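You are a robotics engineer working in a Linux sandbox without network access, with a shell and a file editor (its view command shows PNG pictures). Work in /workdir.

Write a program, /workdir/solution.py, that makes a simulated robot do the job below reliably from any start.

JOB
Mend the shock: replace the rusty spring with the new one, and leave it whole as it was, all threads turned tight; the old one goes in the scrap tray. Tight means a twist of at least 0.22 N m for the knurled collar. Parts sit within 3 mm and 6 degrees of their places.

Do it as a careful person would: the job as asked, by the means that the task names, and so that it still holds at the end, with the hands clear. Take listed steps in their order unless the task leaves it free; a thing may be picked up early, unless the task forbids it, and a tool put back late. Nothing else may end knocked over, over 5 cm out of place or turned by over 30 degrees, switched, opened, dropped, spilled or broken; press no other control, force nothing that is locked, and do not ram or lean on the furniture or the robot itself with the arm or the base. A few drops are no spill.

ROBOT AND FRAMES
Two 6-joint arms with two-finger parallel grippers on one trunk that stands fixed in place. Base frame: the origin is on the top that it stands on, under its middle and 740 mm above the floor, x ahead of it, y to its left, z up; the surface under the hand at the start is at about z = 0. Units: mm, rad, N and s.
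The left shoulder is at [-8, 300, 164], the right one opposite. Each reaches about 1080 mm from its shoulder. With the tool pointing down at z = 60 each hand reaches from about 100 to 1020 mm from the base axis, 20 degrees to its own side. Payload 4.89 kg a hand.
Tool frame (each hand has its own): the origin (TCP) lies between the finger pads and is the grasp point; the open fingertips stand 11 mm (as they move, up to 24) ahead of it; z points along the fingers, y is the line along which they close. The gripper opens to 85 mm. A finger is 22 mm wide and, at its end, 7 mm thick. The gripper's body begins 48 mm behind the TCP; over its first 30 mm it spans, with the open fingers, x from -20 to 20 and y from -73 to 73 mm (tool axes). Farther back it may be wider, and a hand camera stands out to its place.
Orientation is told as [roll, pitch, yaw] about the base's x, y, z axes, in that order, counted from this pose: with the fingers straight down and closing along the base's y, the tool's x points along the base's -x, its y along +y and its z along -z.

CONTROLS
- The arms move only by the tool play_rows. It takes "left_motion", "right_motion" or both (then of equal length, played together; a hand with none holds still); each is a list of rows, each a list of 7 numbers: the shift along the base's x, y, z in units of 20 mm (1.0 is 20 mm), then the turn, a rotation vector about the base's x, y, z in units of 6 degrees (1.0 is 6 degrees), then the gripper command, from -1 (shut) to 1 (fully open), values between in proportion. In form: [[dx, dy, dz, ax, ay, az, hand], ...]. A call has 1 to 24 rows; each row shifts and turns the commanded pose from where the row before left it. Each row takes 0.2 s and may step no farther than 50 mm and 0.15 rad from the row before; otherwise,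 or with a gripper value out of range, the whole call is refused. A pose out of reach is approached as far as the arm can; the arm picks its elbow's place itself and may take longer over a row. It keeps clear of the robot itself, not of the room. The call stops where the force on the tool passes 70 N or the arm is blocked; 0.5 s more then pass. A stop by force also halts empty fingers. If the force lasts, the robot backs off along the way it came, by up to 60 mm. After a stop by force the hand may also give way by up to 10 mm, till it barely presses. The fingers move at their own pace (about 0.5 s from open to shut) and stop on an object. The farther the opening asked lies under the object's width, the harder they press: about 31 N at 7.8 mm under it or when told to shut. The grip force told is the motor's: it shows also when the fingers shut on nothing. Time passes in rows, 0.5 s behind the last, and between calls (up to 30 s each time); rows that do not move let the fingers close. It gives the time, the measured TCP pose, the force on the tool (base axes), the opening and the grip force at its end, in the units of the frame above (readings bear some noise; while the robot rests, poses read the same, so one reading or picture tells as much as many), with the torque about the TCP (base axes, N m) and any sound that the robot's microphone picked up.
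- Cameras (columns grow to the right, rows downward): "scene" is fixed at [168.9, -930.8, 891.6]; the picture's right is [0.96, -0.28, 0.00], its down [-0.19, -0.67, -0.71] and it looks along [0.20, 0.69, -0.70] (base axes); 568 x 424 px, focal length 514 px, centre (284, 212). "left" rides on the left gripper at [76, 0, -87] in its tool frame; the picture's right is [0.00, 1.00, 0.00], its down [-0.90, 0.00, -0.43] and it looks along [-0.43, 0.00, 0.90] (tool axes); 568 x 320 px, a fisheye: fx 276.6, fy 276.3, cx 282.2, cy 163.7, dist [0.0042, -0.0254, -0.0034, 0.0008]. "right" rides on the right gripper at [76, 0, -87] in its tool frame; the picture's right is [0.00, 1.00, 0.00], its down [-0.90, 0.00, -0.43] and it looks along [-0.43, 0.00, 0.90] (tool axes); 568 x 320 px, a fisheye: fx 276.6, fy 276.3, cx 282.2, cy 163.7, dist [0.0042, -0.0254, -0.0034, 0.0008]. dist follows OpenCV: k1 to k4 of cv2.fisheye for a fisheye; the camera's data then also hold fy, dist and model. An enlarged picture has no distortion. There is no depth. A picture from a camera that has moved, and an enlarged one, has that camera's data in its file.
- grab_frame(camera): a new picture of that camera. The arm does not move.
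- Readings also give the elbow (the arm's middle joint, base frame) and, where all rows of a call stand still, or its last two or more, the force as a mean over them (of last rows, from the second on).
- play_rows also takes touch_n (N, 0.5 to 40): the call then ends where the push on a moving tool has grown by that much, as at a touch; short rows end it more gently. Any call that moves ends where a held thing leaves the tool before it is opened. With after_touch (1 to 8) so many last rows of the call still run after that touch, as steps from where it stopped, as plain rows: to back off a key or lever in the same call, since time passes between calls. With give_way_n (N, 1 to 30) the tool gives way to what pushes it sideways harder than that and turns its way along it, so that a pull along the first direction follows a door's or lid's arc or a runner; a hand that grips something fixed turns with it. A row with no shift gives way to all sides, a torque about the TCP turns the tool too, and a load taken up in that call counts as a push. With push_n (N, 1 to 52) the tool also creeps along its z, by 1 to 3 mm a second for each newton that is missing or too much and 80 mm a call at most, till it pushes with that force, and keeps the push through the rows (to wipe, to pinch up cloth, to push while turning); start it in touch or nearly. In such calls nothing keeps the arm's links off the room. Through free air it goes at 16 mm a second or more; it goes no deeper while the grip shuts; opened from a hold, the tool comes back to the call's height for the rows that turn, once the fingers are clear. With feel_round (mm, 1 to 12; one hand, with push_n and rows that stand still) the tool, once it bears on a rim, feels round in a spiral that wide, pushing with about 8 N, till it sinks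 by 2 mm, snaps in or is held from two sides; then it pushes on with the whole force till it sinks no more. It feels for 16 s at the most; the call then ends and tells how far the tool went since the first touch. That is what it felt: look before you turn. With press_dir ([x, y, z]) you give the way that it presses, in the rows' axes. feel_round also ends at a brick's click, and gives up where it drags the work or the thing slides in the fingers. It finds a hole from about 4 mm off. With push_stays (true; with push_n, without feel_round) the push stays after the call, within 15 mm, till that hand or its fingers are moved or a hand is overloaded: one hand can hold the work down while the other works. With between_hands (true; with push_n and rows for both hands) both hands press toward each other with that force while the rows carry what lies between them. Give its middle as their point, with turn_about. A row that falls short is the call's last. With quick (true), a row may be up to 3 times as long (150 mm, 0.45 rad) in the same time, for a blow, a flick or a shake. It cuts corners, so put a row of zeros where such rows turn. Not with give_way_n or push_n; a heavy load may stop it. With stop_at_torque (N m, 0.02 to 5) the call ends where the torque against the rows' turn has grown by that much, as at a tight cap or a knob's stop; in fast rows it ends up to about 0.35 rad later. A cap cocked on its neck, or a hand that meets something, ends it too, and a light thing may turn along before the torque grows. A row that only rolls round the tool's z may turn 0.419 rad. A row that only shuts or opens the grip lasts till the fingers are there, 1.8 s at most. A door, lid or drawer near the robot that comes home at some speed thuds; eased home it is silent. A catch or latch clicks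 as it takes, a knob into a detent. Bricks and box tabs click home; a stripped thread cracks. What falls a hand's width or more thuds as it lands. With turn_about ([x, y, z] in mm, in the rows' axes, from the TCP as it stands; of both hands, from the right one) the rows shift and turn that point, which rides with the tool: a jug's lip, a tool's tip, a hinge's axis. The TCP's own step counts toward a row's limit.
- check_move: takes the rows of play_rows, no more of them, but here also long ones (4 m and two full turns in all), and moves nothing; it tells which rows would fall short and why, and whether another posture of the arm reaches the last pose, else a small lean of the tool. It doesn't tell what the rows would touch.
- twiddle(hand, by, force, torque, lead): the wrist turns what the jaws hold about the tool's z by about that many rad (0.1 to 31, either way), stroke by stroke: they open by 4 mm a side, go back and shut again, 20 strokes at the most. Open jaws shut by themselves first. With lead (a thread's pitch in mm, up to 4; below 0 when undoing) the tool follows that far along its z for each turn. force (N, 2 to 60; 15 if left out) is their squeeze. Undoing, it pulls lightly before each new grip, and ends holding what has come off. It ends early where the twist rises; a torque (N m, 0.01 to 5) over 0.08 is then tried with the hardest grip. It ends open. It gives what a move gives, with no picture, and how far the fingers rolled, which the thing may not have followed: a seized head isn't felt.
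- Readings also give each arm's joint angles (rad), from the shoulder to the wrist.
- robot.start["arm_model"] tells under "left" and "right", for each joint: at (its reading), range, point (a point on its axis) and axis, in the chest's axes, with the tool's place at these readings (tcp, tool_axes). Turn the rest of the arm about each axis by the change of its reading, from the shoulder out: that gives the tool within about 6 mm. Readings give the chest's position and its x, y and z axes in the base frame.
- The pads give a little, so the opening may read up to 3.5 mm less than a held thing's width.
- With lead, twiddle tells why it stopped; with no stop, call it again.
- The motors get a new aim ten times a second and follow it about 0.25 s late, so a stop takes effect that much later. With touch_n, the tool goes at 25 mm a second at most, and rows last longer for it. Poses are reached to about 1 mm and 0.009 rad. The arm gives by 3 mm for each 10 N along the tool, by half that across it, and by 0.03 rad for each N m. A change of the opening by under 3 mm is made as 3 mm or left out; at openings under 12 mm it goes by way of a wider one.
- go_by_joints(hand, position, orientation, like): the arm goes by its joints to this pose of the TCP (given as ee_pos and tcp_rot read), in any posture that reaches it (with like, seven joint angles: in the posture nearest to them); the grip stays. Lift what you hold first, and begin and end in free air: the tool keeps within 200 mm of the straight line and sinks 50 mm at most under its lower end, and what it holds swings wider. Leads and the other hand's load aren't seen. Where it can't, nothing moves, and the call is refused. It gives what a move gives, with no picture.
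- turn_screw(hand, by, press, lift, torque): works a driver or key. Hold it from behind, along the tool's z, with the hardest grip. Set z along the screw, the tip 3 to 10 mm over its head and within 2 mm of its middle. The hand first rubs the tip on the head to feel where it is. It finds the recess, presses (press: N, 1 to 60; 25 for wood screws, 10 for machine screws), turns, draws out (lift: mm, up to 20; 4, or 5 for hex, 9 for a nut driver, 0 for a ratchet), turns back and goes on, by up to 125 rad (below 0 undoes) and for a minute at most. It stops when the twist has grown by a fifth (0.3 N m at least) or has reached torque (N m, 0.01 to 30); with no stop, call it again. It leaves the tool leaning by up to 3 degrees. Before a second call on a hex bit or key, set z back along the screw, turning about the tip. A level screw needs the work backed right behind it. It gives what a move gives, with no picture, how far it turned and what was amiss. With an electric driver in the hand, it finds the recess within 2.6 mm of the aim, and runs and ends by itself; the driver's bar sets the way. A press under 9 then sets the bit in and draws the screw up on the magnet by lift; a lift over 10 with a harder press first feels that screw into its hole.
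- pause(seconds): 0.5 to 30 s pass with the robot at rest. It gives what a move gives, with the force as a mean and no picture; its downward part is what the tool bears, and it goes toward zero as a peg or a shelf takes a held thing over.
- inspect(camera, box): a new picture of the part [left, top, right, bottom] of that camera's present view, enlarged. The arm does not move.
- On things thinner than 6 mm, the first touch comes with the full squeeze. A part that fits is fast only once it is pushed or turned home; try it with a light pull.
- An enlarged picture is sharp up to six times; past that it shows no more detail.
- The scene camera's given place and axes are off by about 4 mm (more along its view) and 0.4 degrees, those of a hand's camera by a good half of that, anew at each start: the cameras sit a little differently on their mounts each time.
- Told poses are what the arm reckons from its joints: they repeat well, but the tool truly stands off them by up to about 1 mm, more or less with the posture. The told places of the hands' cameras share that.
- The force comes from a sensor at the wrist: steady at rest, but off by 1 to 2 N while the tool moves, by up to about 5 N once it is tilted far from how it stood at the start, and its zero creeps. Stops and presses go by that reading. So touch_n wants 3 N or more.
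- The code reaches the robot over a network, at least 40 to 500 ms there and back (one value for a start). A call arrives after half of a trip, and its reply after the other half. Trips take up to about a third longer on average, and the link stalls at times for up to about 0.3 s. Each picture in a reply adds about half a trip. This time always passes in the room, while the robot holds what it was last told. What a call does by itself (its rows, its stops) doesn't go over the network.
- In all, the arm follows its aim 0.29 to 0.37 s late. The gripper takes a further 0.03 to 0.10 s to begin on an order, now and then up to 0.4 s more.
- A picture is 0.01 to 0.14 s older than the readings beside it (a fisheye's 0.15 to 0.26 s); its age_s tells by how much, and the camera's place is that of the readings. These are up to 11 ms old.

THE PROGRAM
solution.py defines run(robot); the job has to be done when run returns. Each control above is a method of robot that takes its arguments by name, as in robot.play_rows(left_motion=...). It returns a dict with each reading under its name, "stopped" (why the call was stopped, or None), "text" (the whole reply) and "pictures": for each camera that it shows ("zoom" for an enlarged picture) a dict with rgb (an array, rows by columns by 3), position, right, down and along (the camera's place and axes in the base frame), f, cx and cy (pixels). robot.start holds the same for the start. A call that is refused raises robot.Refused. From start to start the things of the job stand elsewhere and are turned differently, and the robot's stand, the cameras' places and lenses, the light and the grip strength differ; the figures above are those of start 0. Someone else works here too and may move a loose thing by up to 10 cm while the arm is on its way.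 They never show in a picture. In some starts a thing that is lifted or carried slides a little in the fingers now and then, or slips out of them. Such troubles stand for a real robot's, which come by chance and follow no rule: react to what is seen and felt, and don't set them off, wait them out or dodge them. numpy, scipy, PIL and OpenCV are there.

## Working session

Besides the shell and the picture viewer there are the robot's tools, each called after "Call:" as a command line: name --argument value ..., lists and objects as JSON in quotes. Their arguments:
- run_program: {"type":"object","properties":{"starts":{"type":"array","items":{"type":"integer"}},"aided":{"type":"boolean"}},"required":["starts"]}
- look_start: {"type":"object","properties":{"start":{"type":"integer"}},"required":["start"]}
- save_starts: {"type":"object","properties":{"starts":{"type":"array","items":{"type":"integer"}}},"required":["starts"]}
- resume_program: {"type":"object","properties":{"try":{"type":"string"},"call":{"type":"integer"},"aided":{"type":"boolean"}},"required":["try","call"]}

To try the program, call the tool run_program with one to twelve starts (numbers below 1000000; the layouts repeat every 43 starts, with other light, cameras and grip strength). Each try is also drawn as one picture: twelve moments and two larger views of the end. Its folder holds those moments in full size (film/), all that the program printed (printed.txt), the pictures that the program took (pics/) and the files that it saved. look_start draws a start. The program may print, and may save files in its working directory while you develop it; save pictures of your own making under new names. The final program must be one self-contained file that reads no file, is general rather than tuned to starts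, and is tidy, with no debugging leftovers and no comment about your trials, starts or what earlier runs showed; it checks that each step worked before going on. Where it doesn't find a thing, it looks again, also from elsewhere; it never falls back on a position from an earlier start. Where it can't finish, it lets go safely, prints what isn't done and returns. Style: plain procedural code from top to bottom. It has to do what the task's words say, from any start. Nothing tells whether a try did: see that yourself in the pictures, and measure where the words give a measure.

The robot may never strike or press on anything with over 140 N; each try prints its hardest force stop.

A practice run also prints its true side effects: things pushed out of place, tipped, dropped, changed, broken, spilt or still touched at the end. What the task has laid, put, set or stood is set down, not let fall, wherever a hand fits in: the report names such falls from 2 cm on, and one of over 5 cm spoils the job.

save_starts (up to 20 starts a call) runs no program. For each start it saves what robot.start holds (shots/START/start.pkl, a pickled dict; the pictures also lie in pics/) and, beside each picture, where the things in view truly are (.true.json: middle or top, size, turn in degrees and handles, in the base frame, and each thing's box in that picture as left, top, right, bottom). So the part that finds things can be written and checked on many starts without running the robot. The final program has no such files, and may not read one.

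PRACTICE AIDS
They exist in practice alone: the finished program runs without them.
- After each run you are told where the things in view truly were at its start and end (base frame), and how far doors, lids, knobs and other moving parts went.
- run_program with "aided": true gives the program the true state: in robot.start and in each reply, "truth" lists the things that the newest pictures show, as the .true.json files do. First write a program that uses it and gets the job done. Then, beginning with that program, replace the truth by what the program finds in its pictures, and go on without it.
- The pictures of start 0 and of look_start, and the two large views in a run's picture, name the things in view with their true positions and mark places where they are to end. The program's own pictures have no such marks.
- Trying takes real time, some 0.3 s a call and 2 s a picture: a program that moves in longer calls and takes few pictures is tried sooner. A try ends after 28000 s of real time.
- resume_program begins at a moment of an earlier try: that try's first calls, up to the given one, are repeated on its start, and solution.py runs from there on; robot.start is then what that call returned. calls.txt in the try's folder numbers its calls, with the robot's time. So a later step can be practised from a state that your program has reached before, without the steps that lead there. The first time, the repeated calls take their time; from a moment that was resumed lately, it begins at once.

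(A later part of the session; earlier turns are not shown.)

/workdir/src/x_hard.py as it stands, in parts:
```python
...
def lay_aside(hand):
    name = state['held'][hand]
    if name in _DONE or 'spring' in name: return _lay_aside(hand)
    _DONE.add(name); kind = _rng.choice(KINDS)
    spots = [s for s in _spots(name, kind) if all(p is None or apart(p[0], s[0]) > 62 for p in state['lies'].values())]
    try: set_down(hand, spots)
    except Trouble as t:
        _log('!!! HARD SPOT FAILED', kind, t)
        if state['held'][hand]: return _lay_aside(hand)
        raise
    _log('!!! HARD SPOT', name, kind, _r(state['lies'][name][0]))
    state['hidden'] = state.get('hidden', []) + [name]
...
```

```bash
cd /workdir && grep -H '!!!' runs/051_*/log.txt | grep -v MOVED | sed 's/runs.051_start//; s/.log.txt:!!!//; s/HARD SPOT//' | cut -c1-70 | paste - - - -; grep -B4 "met something" runs/051_start207/log.txt | cut -c1-170; grep -A12 "yaw -30 pitch -0.30" runs/051_start207/log.txt | tail -11 | cut -c1-170
```

```text
12  first bush trunk [53.4, -90.7, 8.7]	12  second bush trunk [97.4, 42.7, 7.8]	12  collar plate [275.2, 44.5, 6.4]	12  FAILED leaflet the left hand met something on its way down
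19  first bush trunk [64.2, -91.1, 9.2]	19  second bush trunk [35.8, 90.7, 8.7]	19  collar plate [404.3, -52.2, 6.1]	19  washer tray [436.1, 15.3, 3.7]
206  first bush far [520.5, 171.6, 8.3]	206  FAILED trunk there is no room to work with the second bush	206  collar plate [168.1, -12.6, 6.1]	206  washer far [448.6, 247.7, 3.6]
207  FAILED leaflet the first bush met something on its way down	207  second bush leaflet [389.1, 127.5, 8.4]	207  FAILED trunk the left hand fell short of its aim	207  washer trunk [98.9, 20.1, 3.5]
209  FAILED leaflet the first bush met something on its way down	209  second bush trunk [99.9, -43.5, 8.6]	209  FAILED trunk the left hand fell short of its aim	209  washer leaflet [560.1, -144.6, 3.7]
26  first bush plate [288.3, 195.9, 8.6]	26  second bush leaflet [576.0, 147.6, 14.0]	26  collar leaflet [525.1, -25.7, 6.3]	26  washer far [428.5, -125.7, 3.8]
3  first bush tray [416.2, 255.9, 8.0]	3  FAILED plate the left hand met something on its way down	3  collar leaflet [603.9, 4.6, 6.0]	3  washer trunk [98.9, -25.4, 3.8]
38  first bush tray [520.2, 124.3, 8.6]	38  second bush far [656.2, 116.7, 8.7]	38  collar plate [267.7, -96.8, 5.9]	38  washer leaflet [456.4, -37.0, 4.2]
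  #43 72.4 l [427.0, 147.0, 225.5] [0.004, -0.019, -1.311] F [0.4, 0.3, 0.3] Tz 0.02 w 18.9 36.6 
  #44 78.2 l [426.8, 147.0, 105.4] [0.004, -0.019, -1.311] F [0.3, 0.2, 0.0] Tz 0.03 w 18.9 36.9 
  #45 80.7 l [426.6, 147.0, 65.2] [0.004, -0.019, -1.311] F [0.2, 0.0, 0.2] Tz 0.02 w 18.9 36.7 
  #46 83.4 l [426.7, 146.7, 48.2] [0.007, -0.021, -1.314] F [-0.2, 0.7, 0.3] Tz -0.01 w 18.9 37.0 stopped in row 9 (left hand): TOUCH
!!! HARD SPOT FAILED leaflet the first bush met something on its way down
--
  #402 818.1 l [383.7, 127.7, 89.0] [0.002, -0.3, -0.526] F [0.6, -0.1, -1.2] Tz -0.04 w 35.9 0.0 
  #403 819.2 l [383.6, 127.2, 64.3] [0.002, -0.3, -0.526] F [0.6, 0.4, -1.1] Tz -0.03 w 35.9 0.1 
  #404 820.3 l [383.7, 127.6, 62.3] [0.002, -0.3, -0.526] F [0.3, 0.0, -0.7] Tz -0.01 w 35.9 0.1 
  #405 823.7 l [383.0, 128.1, 41.6] [0.002, -0.3, -0.526] F [0.4, 0.1, -0.9] Tz -0.02 w 35.9 0.0 stopped in row 13 (left hand): TOUCH
PRINT Trying to push in the second bush: the fingers met something on their way down.
--
  #422 857.6 l [390.7, 124.1, 64.3] [-0.004, 0.302, 1.045] F [-0.4, 0.4, 1.0] Tz -0.01 w 36.3 0.0 
  #423 858.7 l [391.1, 124.1, 63.3] [0.005, 0.3, 1.049] F [0.4, 0.3, 0.2] Tz 0.01 w 36.3 0.0 
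  #424 859.8 l [390.1, 123.6, 62.2] [-0.003, 0.3, 1.039] F [0.5, 0.2, -0.3] Tz 0.0 w 36.3 0.0 
  #425 861.3 l [390.3, 123.9, 59.1] [-0.003, 0.3, 1.04] F [0.4, 0.1, -0.2] Tz -0.03 w 36.3 0.1 stopped in row 4 (left hand): TOUCH
PRINT Trying to push in the second bush: the fingers met something on their way down.
--
  #442 897.3 l [390.3, 123.9, 64.1] [0.0, -0.3, -2.099] F [0.5, 0.0, -0.2] Tz -0.01 w 35.5 0.1 
  #443 898.4 l [390.1, 123.9, 62.9] [0.002, -0.298, -2.099] F [0.2, 0.1, -0.1] Tz -0.01 w 35.5 0.0 
  #444 899.5 l [391.6, 123.9, 62.1] [0.002, -0.298, -2.099] F [0.2, 0.3, -0.1] Tz 0.0 w 35.5 0.0 
  #445 901.6 l [391.3, 123.9, 53.7] [0.002, -0.298, -2.099] F [0.1, 0.2, -0.1] Tz -0.02 w 35.5 0.0 stopped in row 7 (left hand): TOUCH
PRINT Trying to push in the second bush: the fingers met something on their way down.
  #454 917.1 l [388.7, 125.7, 345.2] [0.0, 0.0, -0.525] F [0.6, 0.2, -0.6] Tz -0.01 w 35.9 0.2 
  #455 918.6 l [383.6, 128.7, 345.9] [-0.004, -0.299, -0.527] F [0.4, 0.2, -1.0] Tz -0.01 w 35.9 0.0 
  #456 924.3 l [383.5, 128.6, 227.3] [-0.003, -0.297, -0.527] F [0.4, 0.1, -0.9] Tz 0.01 w 35.9 0.1 
  #457 930.1 l [383.6, 128.8, 110.2] [-0.004, -0.299, -0.527] F [0.6, 0.0, -0.7] Tz 0.01 w 35.9 0.0 
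  #458 932.0 l [383.9, 128.8, 85.6] [-0.004, -0.299, -0.527] F [0.4, -0.1, -0.5] Tz 0.01 w 35.9 0.0 
  #459 inspect left
* precheck [0.4, -0.2, 0.0] [0.86]
  #460 933.5 l [383.6, 128.8, 89.3] [-0.004, -0.299, -0.527] F [0.9, 0.3, -0.9] Tz -0.04 w 35.9 0.0 
  #461 934.6 l [383.6, 128.9, 89.4] [-0.004, -0.299, -0.527] F [0.7, 0.1, -0.9] Tz -0.03 w 35.9 0.0 
  #462 935.7 l [383.9, 128.7, 64.4] [-0.004, -0.296, -0.527] F [0.4, 0.0, -0.5] Tz 0.0 w 35.9 0.0 
  #463 936.8 l [383.2, 127.7, 62.5] [0.003, -0.307, -0.529] F [0.8, -0.1, -0.8] Tz 0.0 w 35.9 0.0 
```

```bash
cd /workdir && grep -B4 "FAILED trunk the left" runs/051_start207/log.txt runs/051_start209/log.txt | cut -d- -f2- | cut -c1-330; grep -h "clearest.*take_from_bench" runs/051_*/log.txt | awk '{gsub(/[\[\],]/,""); for(i=1;i<=NF;i++) if($i=="left"||$i=="right"){ if (sqrt($(i+1)^2+$(i+2)^2)<135) print}}' | cut -c1-120; grep '^CM' runs/049_start206/log.txt | grep -E '^CM (60|-90|30) ' | cut -c1-150 | grep short | sed 's/left hand would fall short://; s/the arm would meet the robot.s body/body/' | head -30
```

```text
  #129 272.8 l [29.8, -99.0, 345.1] [-0.007, 0.002, -1.309] F [0.2, 0.4, -0.5] Tz 0.0 w 48.8 34.1 
  #130 278.4 l [30.0, -99.3, 224.8] [-0.004, 0.003, -1.307] F [0.0, 0.8, -0.3] Tz 0.04 w 48.8 34.7 
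  #131 284.2 l [30.5, -99.3, 105.0] [-0.004, 0.003, -1.307] F [0.0, 0.4, -0.5] Tz 0.02 w 48.8 34.4 
  #132 285.7 l [30.3, -99.6, 93.8] [-0.004, 0.003, -1.307] F [0.3, 0.2, -0.1] Tz 0.02 w 48.8 34.5 left hand out of reach, approached as far as the arm can: row 3 (row 3: the arm would meet the robot's body; short by 4.0 mm and 0.0 rad)
runs/051_start207/log.txt:!!! HARD SPOT FAILED trunk the left hand fell short of its aim
-
* clearest collar left [32.3, -101.6, 24.3] yaw -75 pitch 0.01 crowd 769 from set_down cpu 0.0
  #126 246.6 l [31.3, -101.4, 255.4] [0.002, 0.014, -1.311] F [0.0, -0.5, -1.1] Tz -0.02 w 50.0 33.5 
  #127 252.2 l [31.7, -102.0, 138.2] [0.002, 0.014, -1.309] F [0.2, 0.2, -0.9] Tz 0.01 w 50.0 34.3 
  #128 255.7 l [32.0, -101.5, 76.0] [0.002, 0.014, -1.309] F [0.3, 0.0, -1.0] Tz 0.01 w 50.0 34.1 left hand out of reach, approached as far as the arm can: row 14 (row 14: the arm would meet the robot's body; short by 5.0 mm and 0.0 rad)
runs/051_start209/log.txt:!!! HARD SPOT FAILED trunk the left hand fell short of its aim
* clearest first bush left 51.1 -91.6 28.5 yaw -74 pitch 0.55 crowd 0 from take_from_bench cpu 0.1
* clearest second bush left 102.7 47.8 26.3 yaw -135 pitch 0.00 crowd 0 from take_from_bench cpu 0.1
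* clearest first bush left 65.8 -90.9 28.5 yaw -75 pitch 0.55 crowd 0 from take_from_bench cpu 0.1
* clearest second bush left 35.2 98.2 26.3 yaw -104 pitch 0.00 crowd 0 from take_from_bench cpu 0.1
* clearest washer left 98.9 19.9 23.3 yaw -150 pitch 0.00 crowd 1 from take_from_bench cpu 0.1
* clearest second bush left 98.3 -45.2 28.5 yaw -43 pitch 0.55 crowd 0 from take_from_bench cpu 0.1
* clearest washer left 97.0 -24.5 25.6 yaw -165 pitch -0.30 crowd 6 from take_from_bench cpu 0.2
CM -90 70 0 0 roll -0.2 model False  row 6, 7 (row 6: body; short by 54.0 mm and 0.0 rad; no
CM -90 70 0 3.1 roll 3.0 model False  row 6, 7 (row 6: body; short by 54.0 mm and 0.0 rad; n
CM -90 70 0.3 0 roll -0.1 model False  row 6, 7 (row 6: body; short by 30.0 mm and 0.0 rad; 
CM -90 95 0 0 roll -0.1 model False  row 6, 7 (row 6: body; short by 69.0 mm and 0.0 rad; no
CM -90 95 0 3.1 roll 3.0 model False  row 6, 7 (row 6: body; short by 69.0 mm and 0.0 rad; n
CM -90 95 0.3 0 roll -0.1 model False  row 7 (row 7: body; short by 21.0 mm and 0.0 rad; no 
CM -90 95 0.55 0 roll -0.1 model False  row 7 (row 7: the arm would meet the other arm; short by 12.0 mm and 0.0 rad; no cl
CM -90 95 -0.55 3.1 roll 3.0 model False  row 7 (row 7: the arm would meet the other arm; short by 11.0 mm and 0.0 rad; no 
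CM -90 120 0 0 roll -0.1 model False  row 6, 7 (row 6: body; short by 74.0 mm and 0.0 rad; n
CM -90 120 0 3.1 roll 3.0 model False  row 6, 7 (row 6: body; short by 75.0 mm and 0.0 rad; 
CM -90 120 0.55 0 roll -0.1 model False  row 7 (row 7: the arm would meet the other arm; short by 55.0 mm and 0.0 rad; no c
CM -90 120 -0.55 3.1 roll 3.0 model False  row 6, 7 (row 6: the arm would meet the other arm; short by 84.0 mm and 0.0 rad;
CM 30 70 0 0 roll 1.7 model False  row 6, 7 (row 6: body; short by 102.0 mm and 0.0 rad; no 
CM 30 70 0 3.1 roll -1.4 model False  row 7 (row 7: body; short by 10.0 mm and 0.0 rad; no c
CM 30 70 0.3 0 roll 1.5 model False  row 7 (row 7: body; short by 12.0 mm and 0.0 rad; no cl
CM 30 95 0 0 roll 1.7 model False  row 7 (row 7: body; short by 78.0 mm and 0.0 rad; no clea
CM 60 70 0 0 roll 2.3 model False  row 6, 7 (row 6: body; short by 71.0 mm and 0.0 rad; no c
CM 60 70 0 3.1 roll -0.8 model False  row 7 (row 7: body; short by 19.0 mm and 0.0 rad; no c
CM 60 70 0.3 0 roll 2.1 model False  row 7 (row 7: body; short by 38.0 mm and 0.0 rad; no cl
CM 60 70 0.55 0 roll 1.9 model False  row 7 (row 7: body; short by 48.0 mm and 0.0 rad; no c
CM 60 70 -0.55 3.1 roll -1.2 model False  row 7 (row 7: body; short by 46.0 mm and 0.0 rad; 
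CM 60 95 0 0 roll 2.2 model False  row 6, 7 (row 6: body; short by 25.0 mm and 0.0 rad; no c
CM 60 95 0.55 0 roll 1.8 model False  row 7 (row 7: body; short by 69.0 mm and 0.0 rad; anot
CM 60 95 -0.55 3.1 roll -1.4 model False  row 7 (row 7: body; short by 68.0 mm and 0.0 rad; 
CM 60 120 0.3 0 roll 1.9 model False  row 7 (row 7: body; short by 11.0 mm and 0.0 rad; no c
CM 60 120 0.55 0 roll 1.7 model False  row 7 (row 7: body; short by 78.0 mm and 0.0 rad; ano
CM 60 120 -0.55 3.1 roll -1.5 model False  row 7 (row 7: body; short by 76.0 mm and 0.0 rad;
```

```bash
cd /workdir; ls; wc -l src/*.py; cat build.sh; md5sum solution.py final_v1.py.bak; ls runs | tail -5
```

```text
build.sh
e1.py
final_v1.py.bak
lg.sh
lib.py
lint.py
mkresume.py
mkscen.py
mont.py
pics
ps.py
runs
shots
solution.py
src
src_v1
src_v2a
src_v2b
src_v2c
src_v2d
start0
sv.py
t1.py
t2.py
t3.py
tab.py
vt.py
    291 src/a_head.py
    248 src/b_vision.py
    587 src/c_find.py
    614 src/d_steps.py
     38 src/x_drop.py
     36 src/x_hard.py
     22 src/x_probe.py
     17 src/x_resume.py
     51 src/x_scen.py
     32 src/x_sweep.py
     88 src/z_dev.py
   2024 total
#!/bin/bash
cd /workdir
if [ "$1" = final ]; then cat src/a_head.py src/b_vision.py src/c_find.py src/d_steps.py > solution.py
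else cat src/a_head.py src/b_vision.py src/c_find.py src/d_steps.py src/z_dev.py $2 > solution.py; fi
python3 -c "import ast;ast.parse(open('solution.py').read())" && wc -l solution.py
d4545545649aab0451aea68d46ed663a  solution.py
d4545545649aab0451aea68d46ed663a  final_v1.py.bak
051_start207
051_start209
051_start26
051_start3
051_start38
```

```bash
cd /workdir; cat src/a_head.py
```

```text
"""Mend the shock: swap its rusty spring for the new one.

The two eye bushes, the knurled collar and the nylon washer come off and are laid on free spots
of the bench. The rusty spring is stood in the scrap tray, the new one goes on, and the other
parts go back in reverse order. The left hand does the work; the right one only fetches what the
left cannot reach. Lengths are in mm, angles in rad, forces in N.
"""
import cv2
import numpy as np
from scipy.optimize import least_squares
from scipy.spatial.transform import Rotation

X, Y, Z = np.eye(3)
DOWN = np.diag([-1.0, 1.0, -1.0])
SIDE = {'left': 1, 'right': -1}
MAIN = 'left'

# Tubes (axis, from, to, outer radius, inner radius) that make up each shape, about its own middle.
# The middle of a bush is that of its thick part; the middle of the shock is that of its eye.
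SHAPES = {
    'collar': [(2, -5.4, 5.4, 25.4, 16.3)],
    'washer': [(2, -4.0, 4.0, 24.9, 16.4)],
    'bush': [(2, -7.3, 7.3, 9.2, 2.9), (2, 7.3, 12.9, 5.7, 2.9)],
    'shock': [(1, -6.5, 6.5, 11.0, 6.0), (1, 6.5, 21.3, 9.2, 2.9), (1, -21.3, -6.5, 9.2, 2.9),
              (2, -34.8, -24.0, 25.4, 16.3), (2, -43.6, -35.4, 24.9, 16.4), (2, -45.0, -24.0, 15.4, 0.0)],
    'body': [(1, -6.5, 6.5, 11.0, 0.0), (2, -20.0, -10.0, 10.0, 0.0), (2, -140.0, -20.0, 15.0, 0.0)],
}
SPRING_LENGTH, COIL_RADIUS, WIRE_RADIUS, COIL_TURNS, TWO_TURNS_WIDTH = 94.0, 20.8, 3.35, 6.48, 24.5
EYE_HEIGHT, TRAY_FLOOR, PLATE_TOP = 195.0, 4.0, 8.0
PLATE_CORNERS = np.array([[45.0, 59, 0], [-45, 59, 0], [-45, -59, 0], [45, -59, 0]])
BUSH_OFFSET, BUSHES_WIDTH = 13.9, 43.0
THREAD_LEAD = 1.5 / (2 * np.pi)
THREAD_ANGLE = 38.2
TIGHT_TORQUE = 0.4

# For each part: its shape and colour, its width in the jaws, the opening to pass over it, how far its
# middle lies ahead of the TCP when held, and the height of its middle on the bench and on the shock.
BUSH = dict(shape='bush', colour=None, width=18.7, opening=36, ahead=17.0, on_bench=9.3, on_shock=EYE_HEIGHT)
SPRING = dict(shape='spring', width=48.8, opening=68, ahead=58.0, on_bench=47.5, on_shock=103.6)
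PARTS = {
    'first bush': dict(BUSH, side=1),
    'second bush': dict(BUSH, side=-1),
    'collar': dict(shape='collar', colour='blue', width=49.6, opening=64, ahead=17.7, on_bench=5.7, on_shock=165.7),
    'washer': dict(shape='washer', colour=None, width=50.0, opening=64, ahead=19.0, on_bench=4.3, on_shock=155.6),
    'rusty spring': dict(SPRING, colour='rust'),
    'new spring': dict(SPRING, colour='red'),
}
BUSHES, RINGS = ('first bush', 'second bush'), ('collar', 'washer')

# Hue range in degrees and least saturation.
COLOURS = {'red': (-14, 11, 0.5), 'rust': (11, 33, 0.42), 'yellow': (33, 62, 0.55), 'blue': (-150, -118, 0.35)}

# The arm's links, the wrist's offset, the radius of the trunk's foot, and the TCP's heights when it crosses the bench.
UPPER_ARM, FOREARM, WRIST_BEND, WRIST_TO_TCP, WRIST_OFFSET, TRUNK_FOOT = 425.0, 392.0, 100.0, 242.0, 134.0, 55.0
LOW, HIGH = 255.0, 345.0

state = {}


class Trouble(Exception):
    """A step did not work out."""


def unit(v):
    return v / np.maximum(np.linalg.norm(v, axis=-1, keepdims=True), 1e-9)


def rotation(vector):
    return Rotation.from_rotvec(vector).as_matrix()


def rotation_vector(matrix):
    return Rotation.from_matrix(matrix).as_rotvec()


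def wrap(angle):
    return (angle + np.pi) % (2 * np.pi) - np.pi


def level(angle):
    return np.array([np.cos(angle), np.sin(angle), 0.0])


def all_round(count=24):
    return np.arange(count) * 2 * np.pi / count


def bearing(vector):
    return np.arctan2(vector[1], vector[0])


def at_height(point, z):
    return np.array([point[0], point[1], z], float)


def apart(a, b):
    return np.hypot(a[..., 0] - b[..., 0], a[..., 1] - b[..., 1])


def facing(yaw, pitch=0.0):
    """The tool's axes with the fingers down, then pitched, then yawed."""
    return rotation(yaw * Z) @ rotation(pitch * Y) @ DOWN


def yaw_of(turn):
    return bearing(turn[:, 1]) - np.pi / 2


def on_side(way):
    """The axes of a part that lies with its own axis pointing this way."""
    return rotation(bearing(way) * Z) @ rotation(np.pi / 2 * Y)


def upright(turn):
    return bool(abs(turn[2, 2]) > 0.7)


def right_way_up(name, turn):
    """Whether the part's axis points as it does on the shock: level for a bush, upright for the others."""
    return upright(turn) != (name in BUSHES)


def jaw_widths(name, attitude):
    """The part's width in the jaws and the opening to pass over it, for this attitude in the tool's axes."""
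    if PARTS[name]['shape'] == 'spring' and abs(attitude[1, 2]) > 0.7:
        return TWO_TURNS_WIDTH, TWO_TURNS_WIDTH + 3.5
    return PARTS[name]['width'], PARTS[name]['opening']


# ---------------------------------------------------------------- moving the arms

def command(control, **arguments):
    try:
        reply = getattr(state['robot'], control)(**arguments)
    except state['robot'].Refused as refusal:
        raise Trouble(f'{control} was refused: {refusal}')
    if control not in ('grab_frame', 'inspect'):
        state['reply'] = reply
    return reply


def tcp(hand):
    return np.array(state['reply'][hand + '_ee_pos'], float)


def tool_axes(hand):
    return Rotation.from_euler('xyz', state['reply'][hand + '_tcp_rot']).as_matrix() @ DOWN


def force(hand):
    return np.array(state['reply'][hand + '_wrist_force'], float)


def jaw_gap(hand):
    return state['reply'][hand + '_grip_width']


def aim(hand):
    return state['aim'][hand][0]


def middle_yaw(hand, place, turn=DOWN):
    """The direction of the arm's plane, and so the yaw at which the last joint is in mid range."""
    out = place - WRIST_TO_TCP * turn[:, 2] - state['foot'][hand]
    return bearing(out) + SIDE[hand] * np.arcsin(min(WRIST_OFFSET / np.hypot(out[0], out[1]), 1.0))


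def wrist_roll(hand, place, turn):
    return wrap(yaw_of(turn) - middle_yaw(hand, place, turn))


def swing_to(hand, place, turn):
    """The change of yaw from the present aim to this pose, the way round that the wrist allows."""
    before, after = (middle_yaw(hand, *pose) + wrist_roll(hand, *pose) for pose in (state['aim'][hand], (place, turn)))
    return after - before


def forget(name):
    if state['lies'].get(name) is not None:
        state['last seen'][name] = state['lies'][name][0]
    state['lies'][name] = None


def play(hand, poses, rest=0, **options):
    """Lead the hand through the poses. True if a touch or a twist that was asked for stopped it."""
    poses = [state['aim'][hand]] + poses + poses[-1:] * rest
    grip = float(np.clip(state['opening'][hand] / 42.5 - 1, -1, 1))
    rows = [[float(v) for v in np.r_[(b[0] - a[0]) / 20, rotation_vector(b[1] @ a[1].T) / np.radians(6), grip]]
            for a, b in zip(poses, poses[1:])]
    for first in range(0, len(rows), 24):
        stopped = command('play_rows', **{hand + '_motion': rows[first:first + 24]}, **options)['stopped']
        state['aim'][hand] = poses[min(first + 24, len(rows))]
        short = 'out of reach' in state['reply']['text']
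        if stopped or short:
            way = unit(poses[-1][0] - poses[0][0])
            if stopped and 'as was asked' in stopped and way.any():
                state['aim'][hand] = (poses[0][0] + way * (way @ (tcp(hand) - poses[0][0])), poses[-1][1])
            else:
                state['aim'][hand] = (tcp(hand), tool_axes(hand))
            break
    name = state['held'][hand]
    if name and jaw_gap(hand) < jaw_widths(name, state['in hand'][1])[0] - 7:
        state['held'][hand], state['last seen'][name] = None, tcp(hand)
        state['fallen'].add(name)
        raise Trouble(f'the {name} slipped out of the fingers')
    if stopped and 'asked' not in stopped:
        raise Trouble(f'the {hand} hand was stopped: {stopped}')
    if short:
        raise Trouble(f'the {hand} hand fell short of its aim')
    return bool(stopped)


def path(hand, place, turn, step, bow=0.0):
    """Poses from the present aim to this one: the TCP goes in a straight line, or with a bow of 1 the wrist does."""
    place0, turn0 = state['aim'][hand]
    swing = swing_to(hand, place, turn)
    lean = rotation_vector(rotation(-swing * Z) @ turn @ turn0.T)
    angle = abs(swing) + np.linalg.norm(lean)
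    length = np.linalg.norm(place - place0) + 1.5 * bow * WRIST_TO_TCP * angle
    count = int(np.ceil(max(length / step, angle / 0.14, 1)))
    poses = []
    for t in np.linspace(0, 1, count + 1)[1:]:
        now = rotation(t * swing * Z) @ rotation(t * lean) @ turn0
        bulge = at_height((now - turn0 - t * (turn - turn0))[:, 2], 0)
        poses.append((place0 + t * (place - place0) + bow * WRIST_TO_TCP * bulge, now))
    return poses


def go(hand, place, turn=None, step=40.0, **options):
    """Move in a straight line."""
    return play(hand, path(hand, place, state['aim'][hand][1] if turn is None else turn, step), **options)


def spin(hand, angle, rise=0.0, rate=0.4, **options):
    """Roll the tool about its own axis, anticlockwise as seen from above."""
    place, turn = state['aim'][hand]
    up = -turn[:, 2]
    return play(hand, [(place + t * rise * up, rotation(t * angle * up) @ turn)
                       for t in np.linspace(0, 1, int(abs(angle) / rate) + 2)[1:]], **options)


def settle(hand, place, turn):
    """Go to a pose in free air and work off what the arm's friction leaves over."""
    go(hand, place, turn)
    for _ in range(3):
        twist = rotation_vector(tool_axes(hand) @ turn.T)
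        if np.abs(tcp(hand) - place).max() < 0.8 and np.linalg.norm(twist) < 0.012:
            break
        state['aim'][hand] = (place + 0.7 * (tcp(hand) - place), rotation(0.6 * twist) @ turn)
        go(hand, place, turn)


def jaws(hand, opening):
    state['opening'][hand] = opening
    play(hand, [state['aim'][hand]])


def travel(hand, place, turn, feel=False):
    """Go up, across above everything on the bench, and down; if asked, feeling for a touch on the way down."""
    name, (place0, turn0) = state['held'][hand], state['aim'][hand]
    leaning = max(turn[2, 2], turn0[2, 2]) > -0.97
    hemmed_in = state['open'][bench_cell(np.linspace(place0, place, 8))].min() < 130
    height = HIGH if leaning or hemmed_in or (name and PARTS[name]['shape'] == 'spring') else LOW
    if apart(place0, place) < 25 and np.linalg.norm(rotation_vector(turn @ turn0.T)) < 0.2 and not feel:
        height = max(place[2], place0[2])
    if place0[2] < height - 1:
        go(hand, at_height(place0, height))
    swing = swing_to(hand, aim(hand), turn)
    if not name and apart(place0, place) < 25 and abs(swing) > 0.5 and turn0[2, 2] < -0.9999:
        spin(hand, swing)
    paths = [path(hand, at_height(place, max(height, place[2])), turn, 40.0, bow) for bow in (0.0, 1.0)]
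    play(hand, min(paths, key=lambda poses: np.mean([arm_balls(hand, *pose) is None for pose in poses])))
    if height > place[2] + 0.01 and (go(hand, place, step=5, touch_n=8) if feel else go(hand, place, step=25)):
        raise Trouble(f'the {hand} hand met something on its way down')


def stand_by(hand, y):
    """Hold the hand high over the bench, with its camera looking down."""
    travel(hand, np.array([330.0, y, 450.0]), facing(0, 0.3))


def take_turn(hand):
    """Put this hand to work; the other arm first folds up over its own foot, out of the way."""
    for other in state['at work'] - {hand}:
        stand_by(other, 150 * SIDE[other])
        go(other, np.array([220.0, 70 * SIDE[other], 960.0]), facing(-SIDE[other] * np.pi / 4, -1.4))
        state['at work'].discard(other)
    if hand not in state['at work']:
        state['at work'].add(hand)
        go(hand, np.array([330.0, 150 * SIDE[hand], 450.0]), facing(0, 0.3))
    return hand
```

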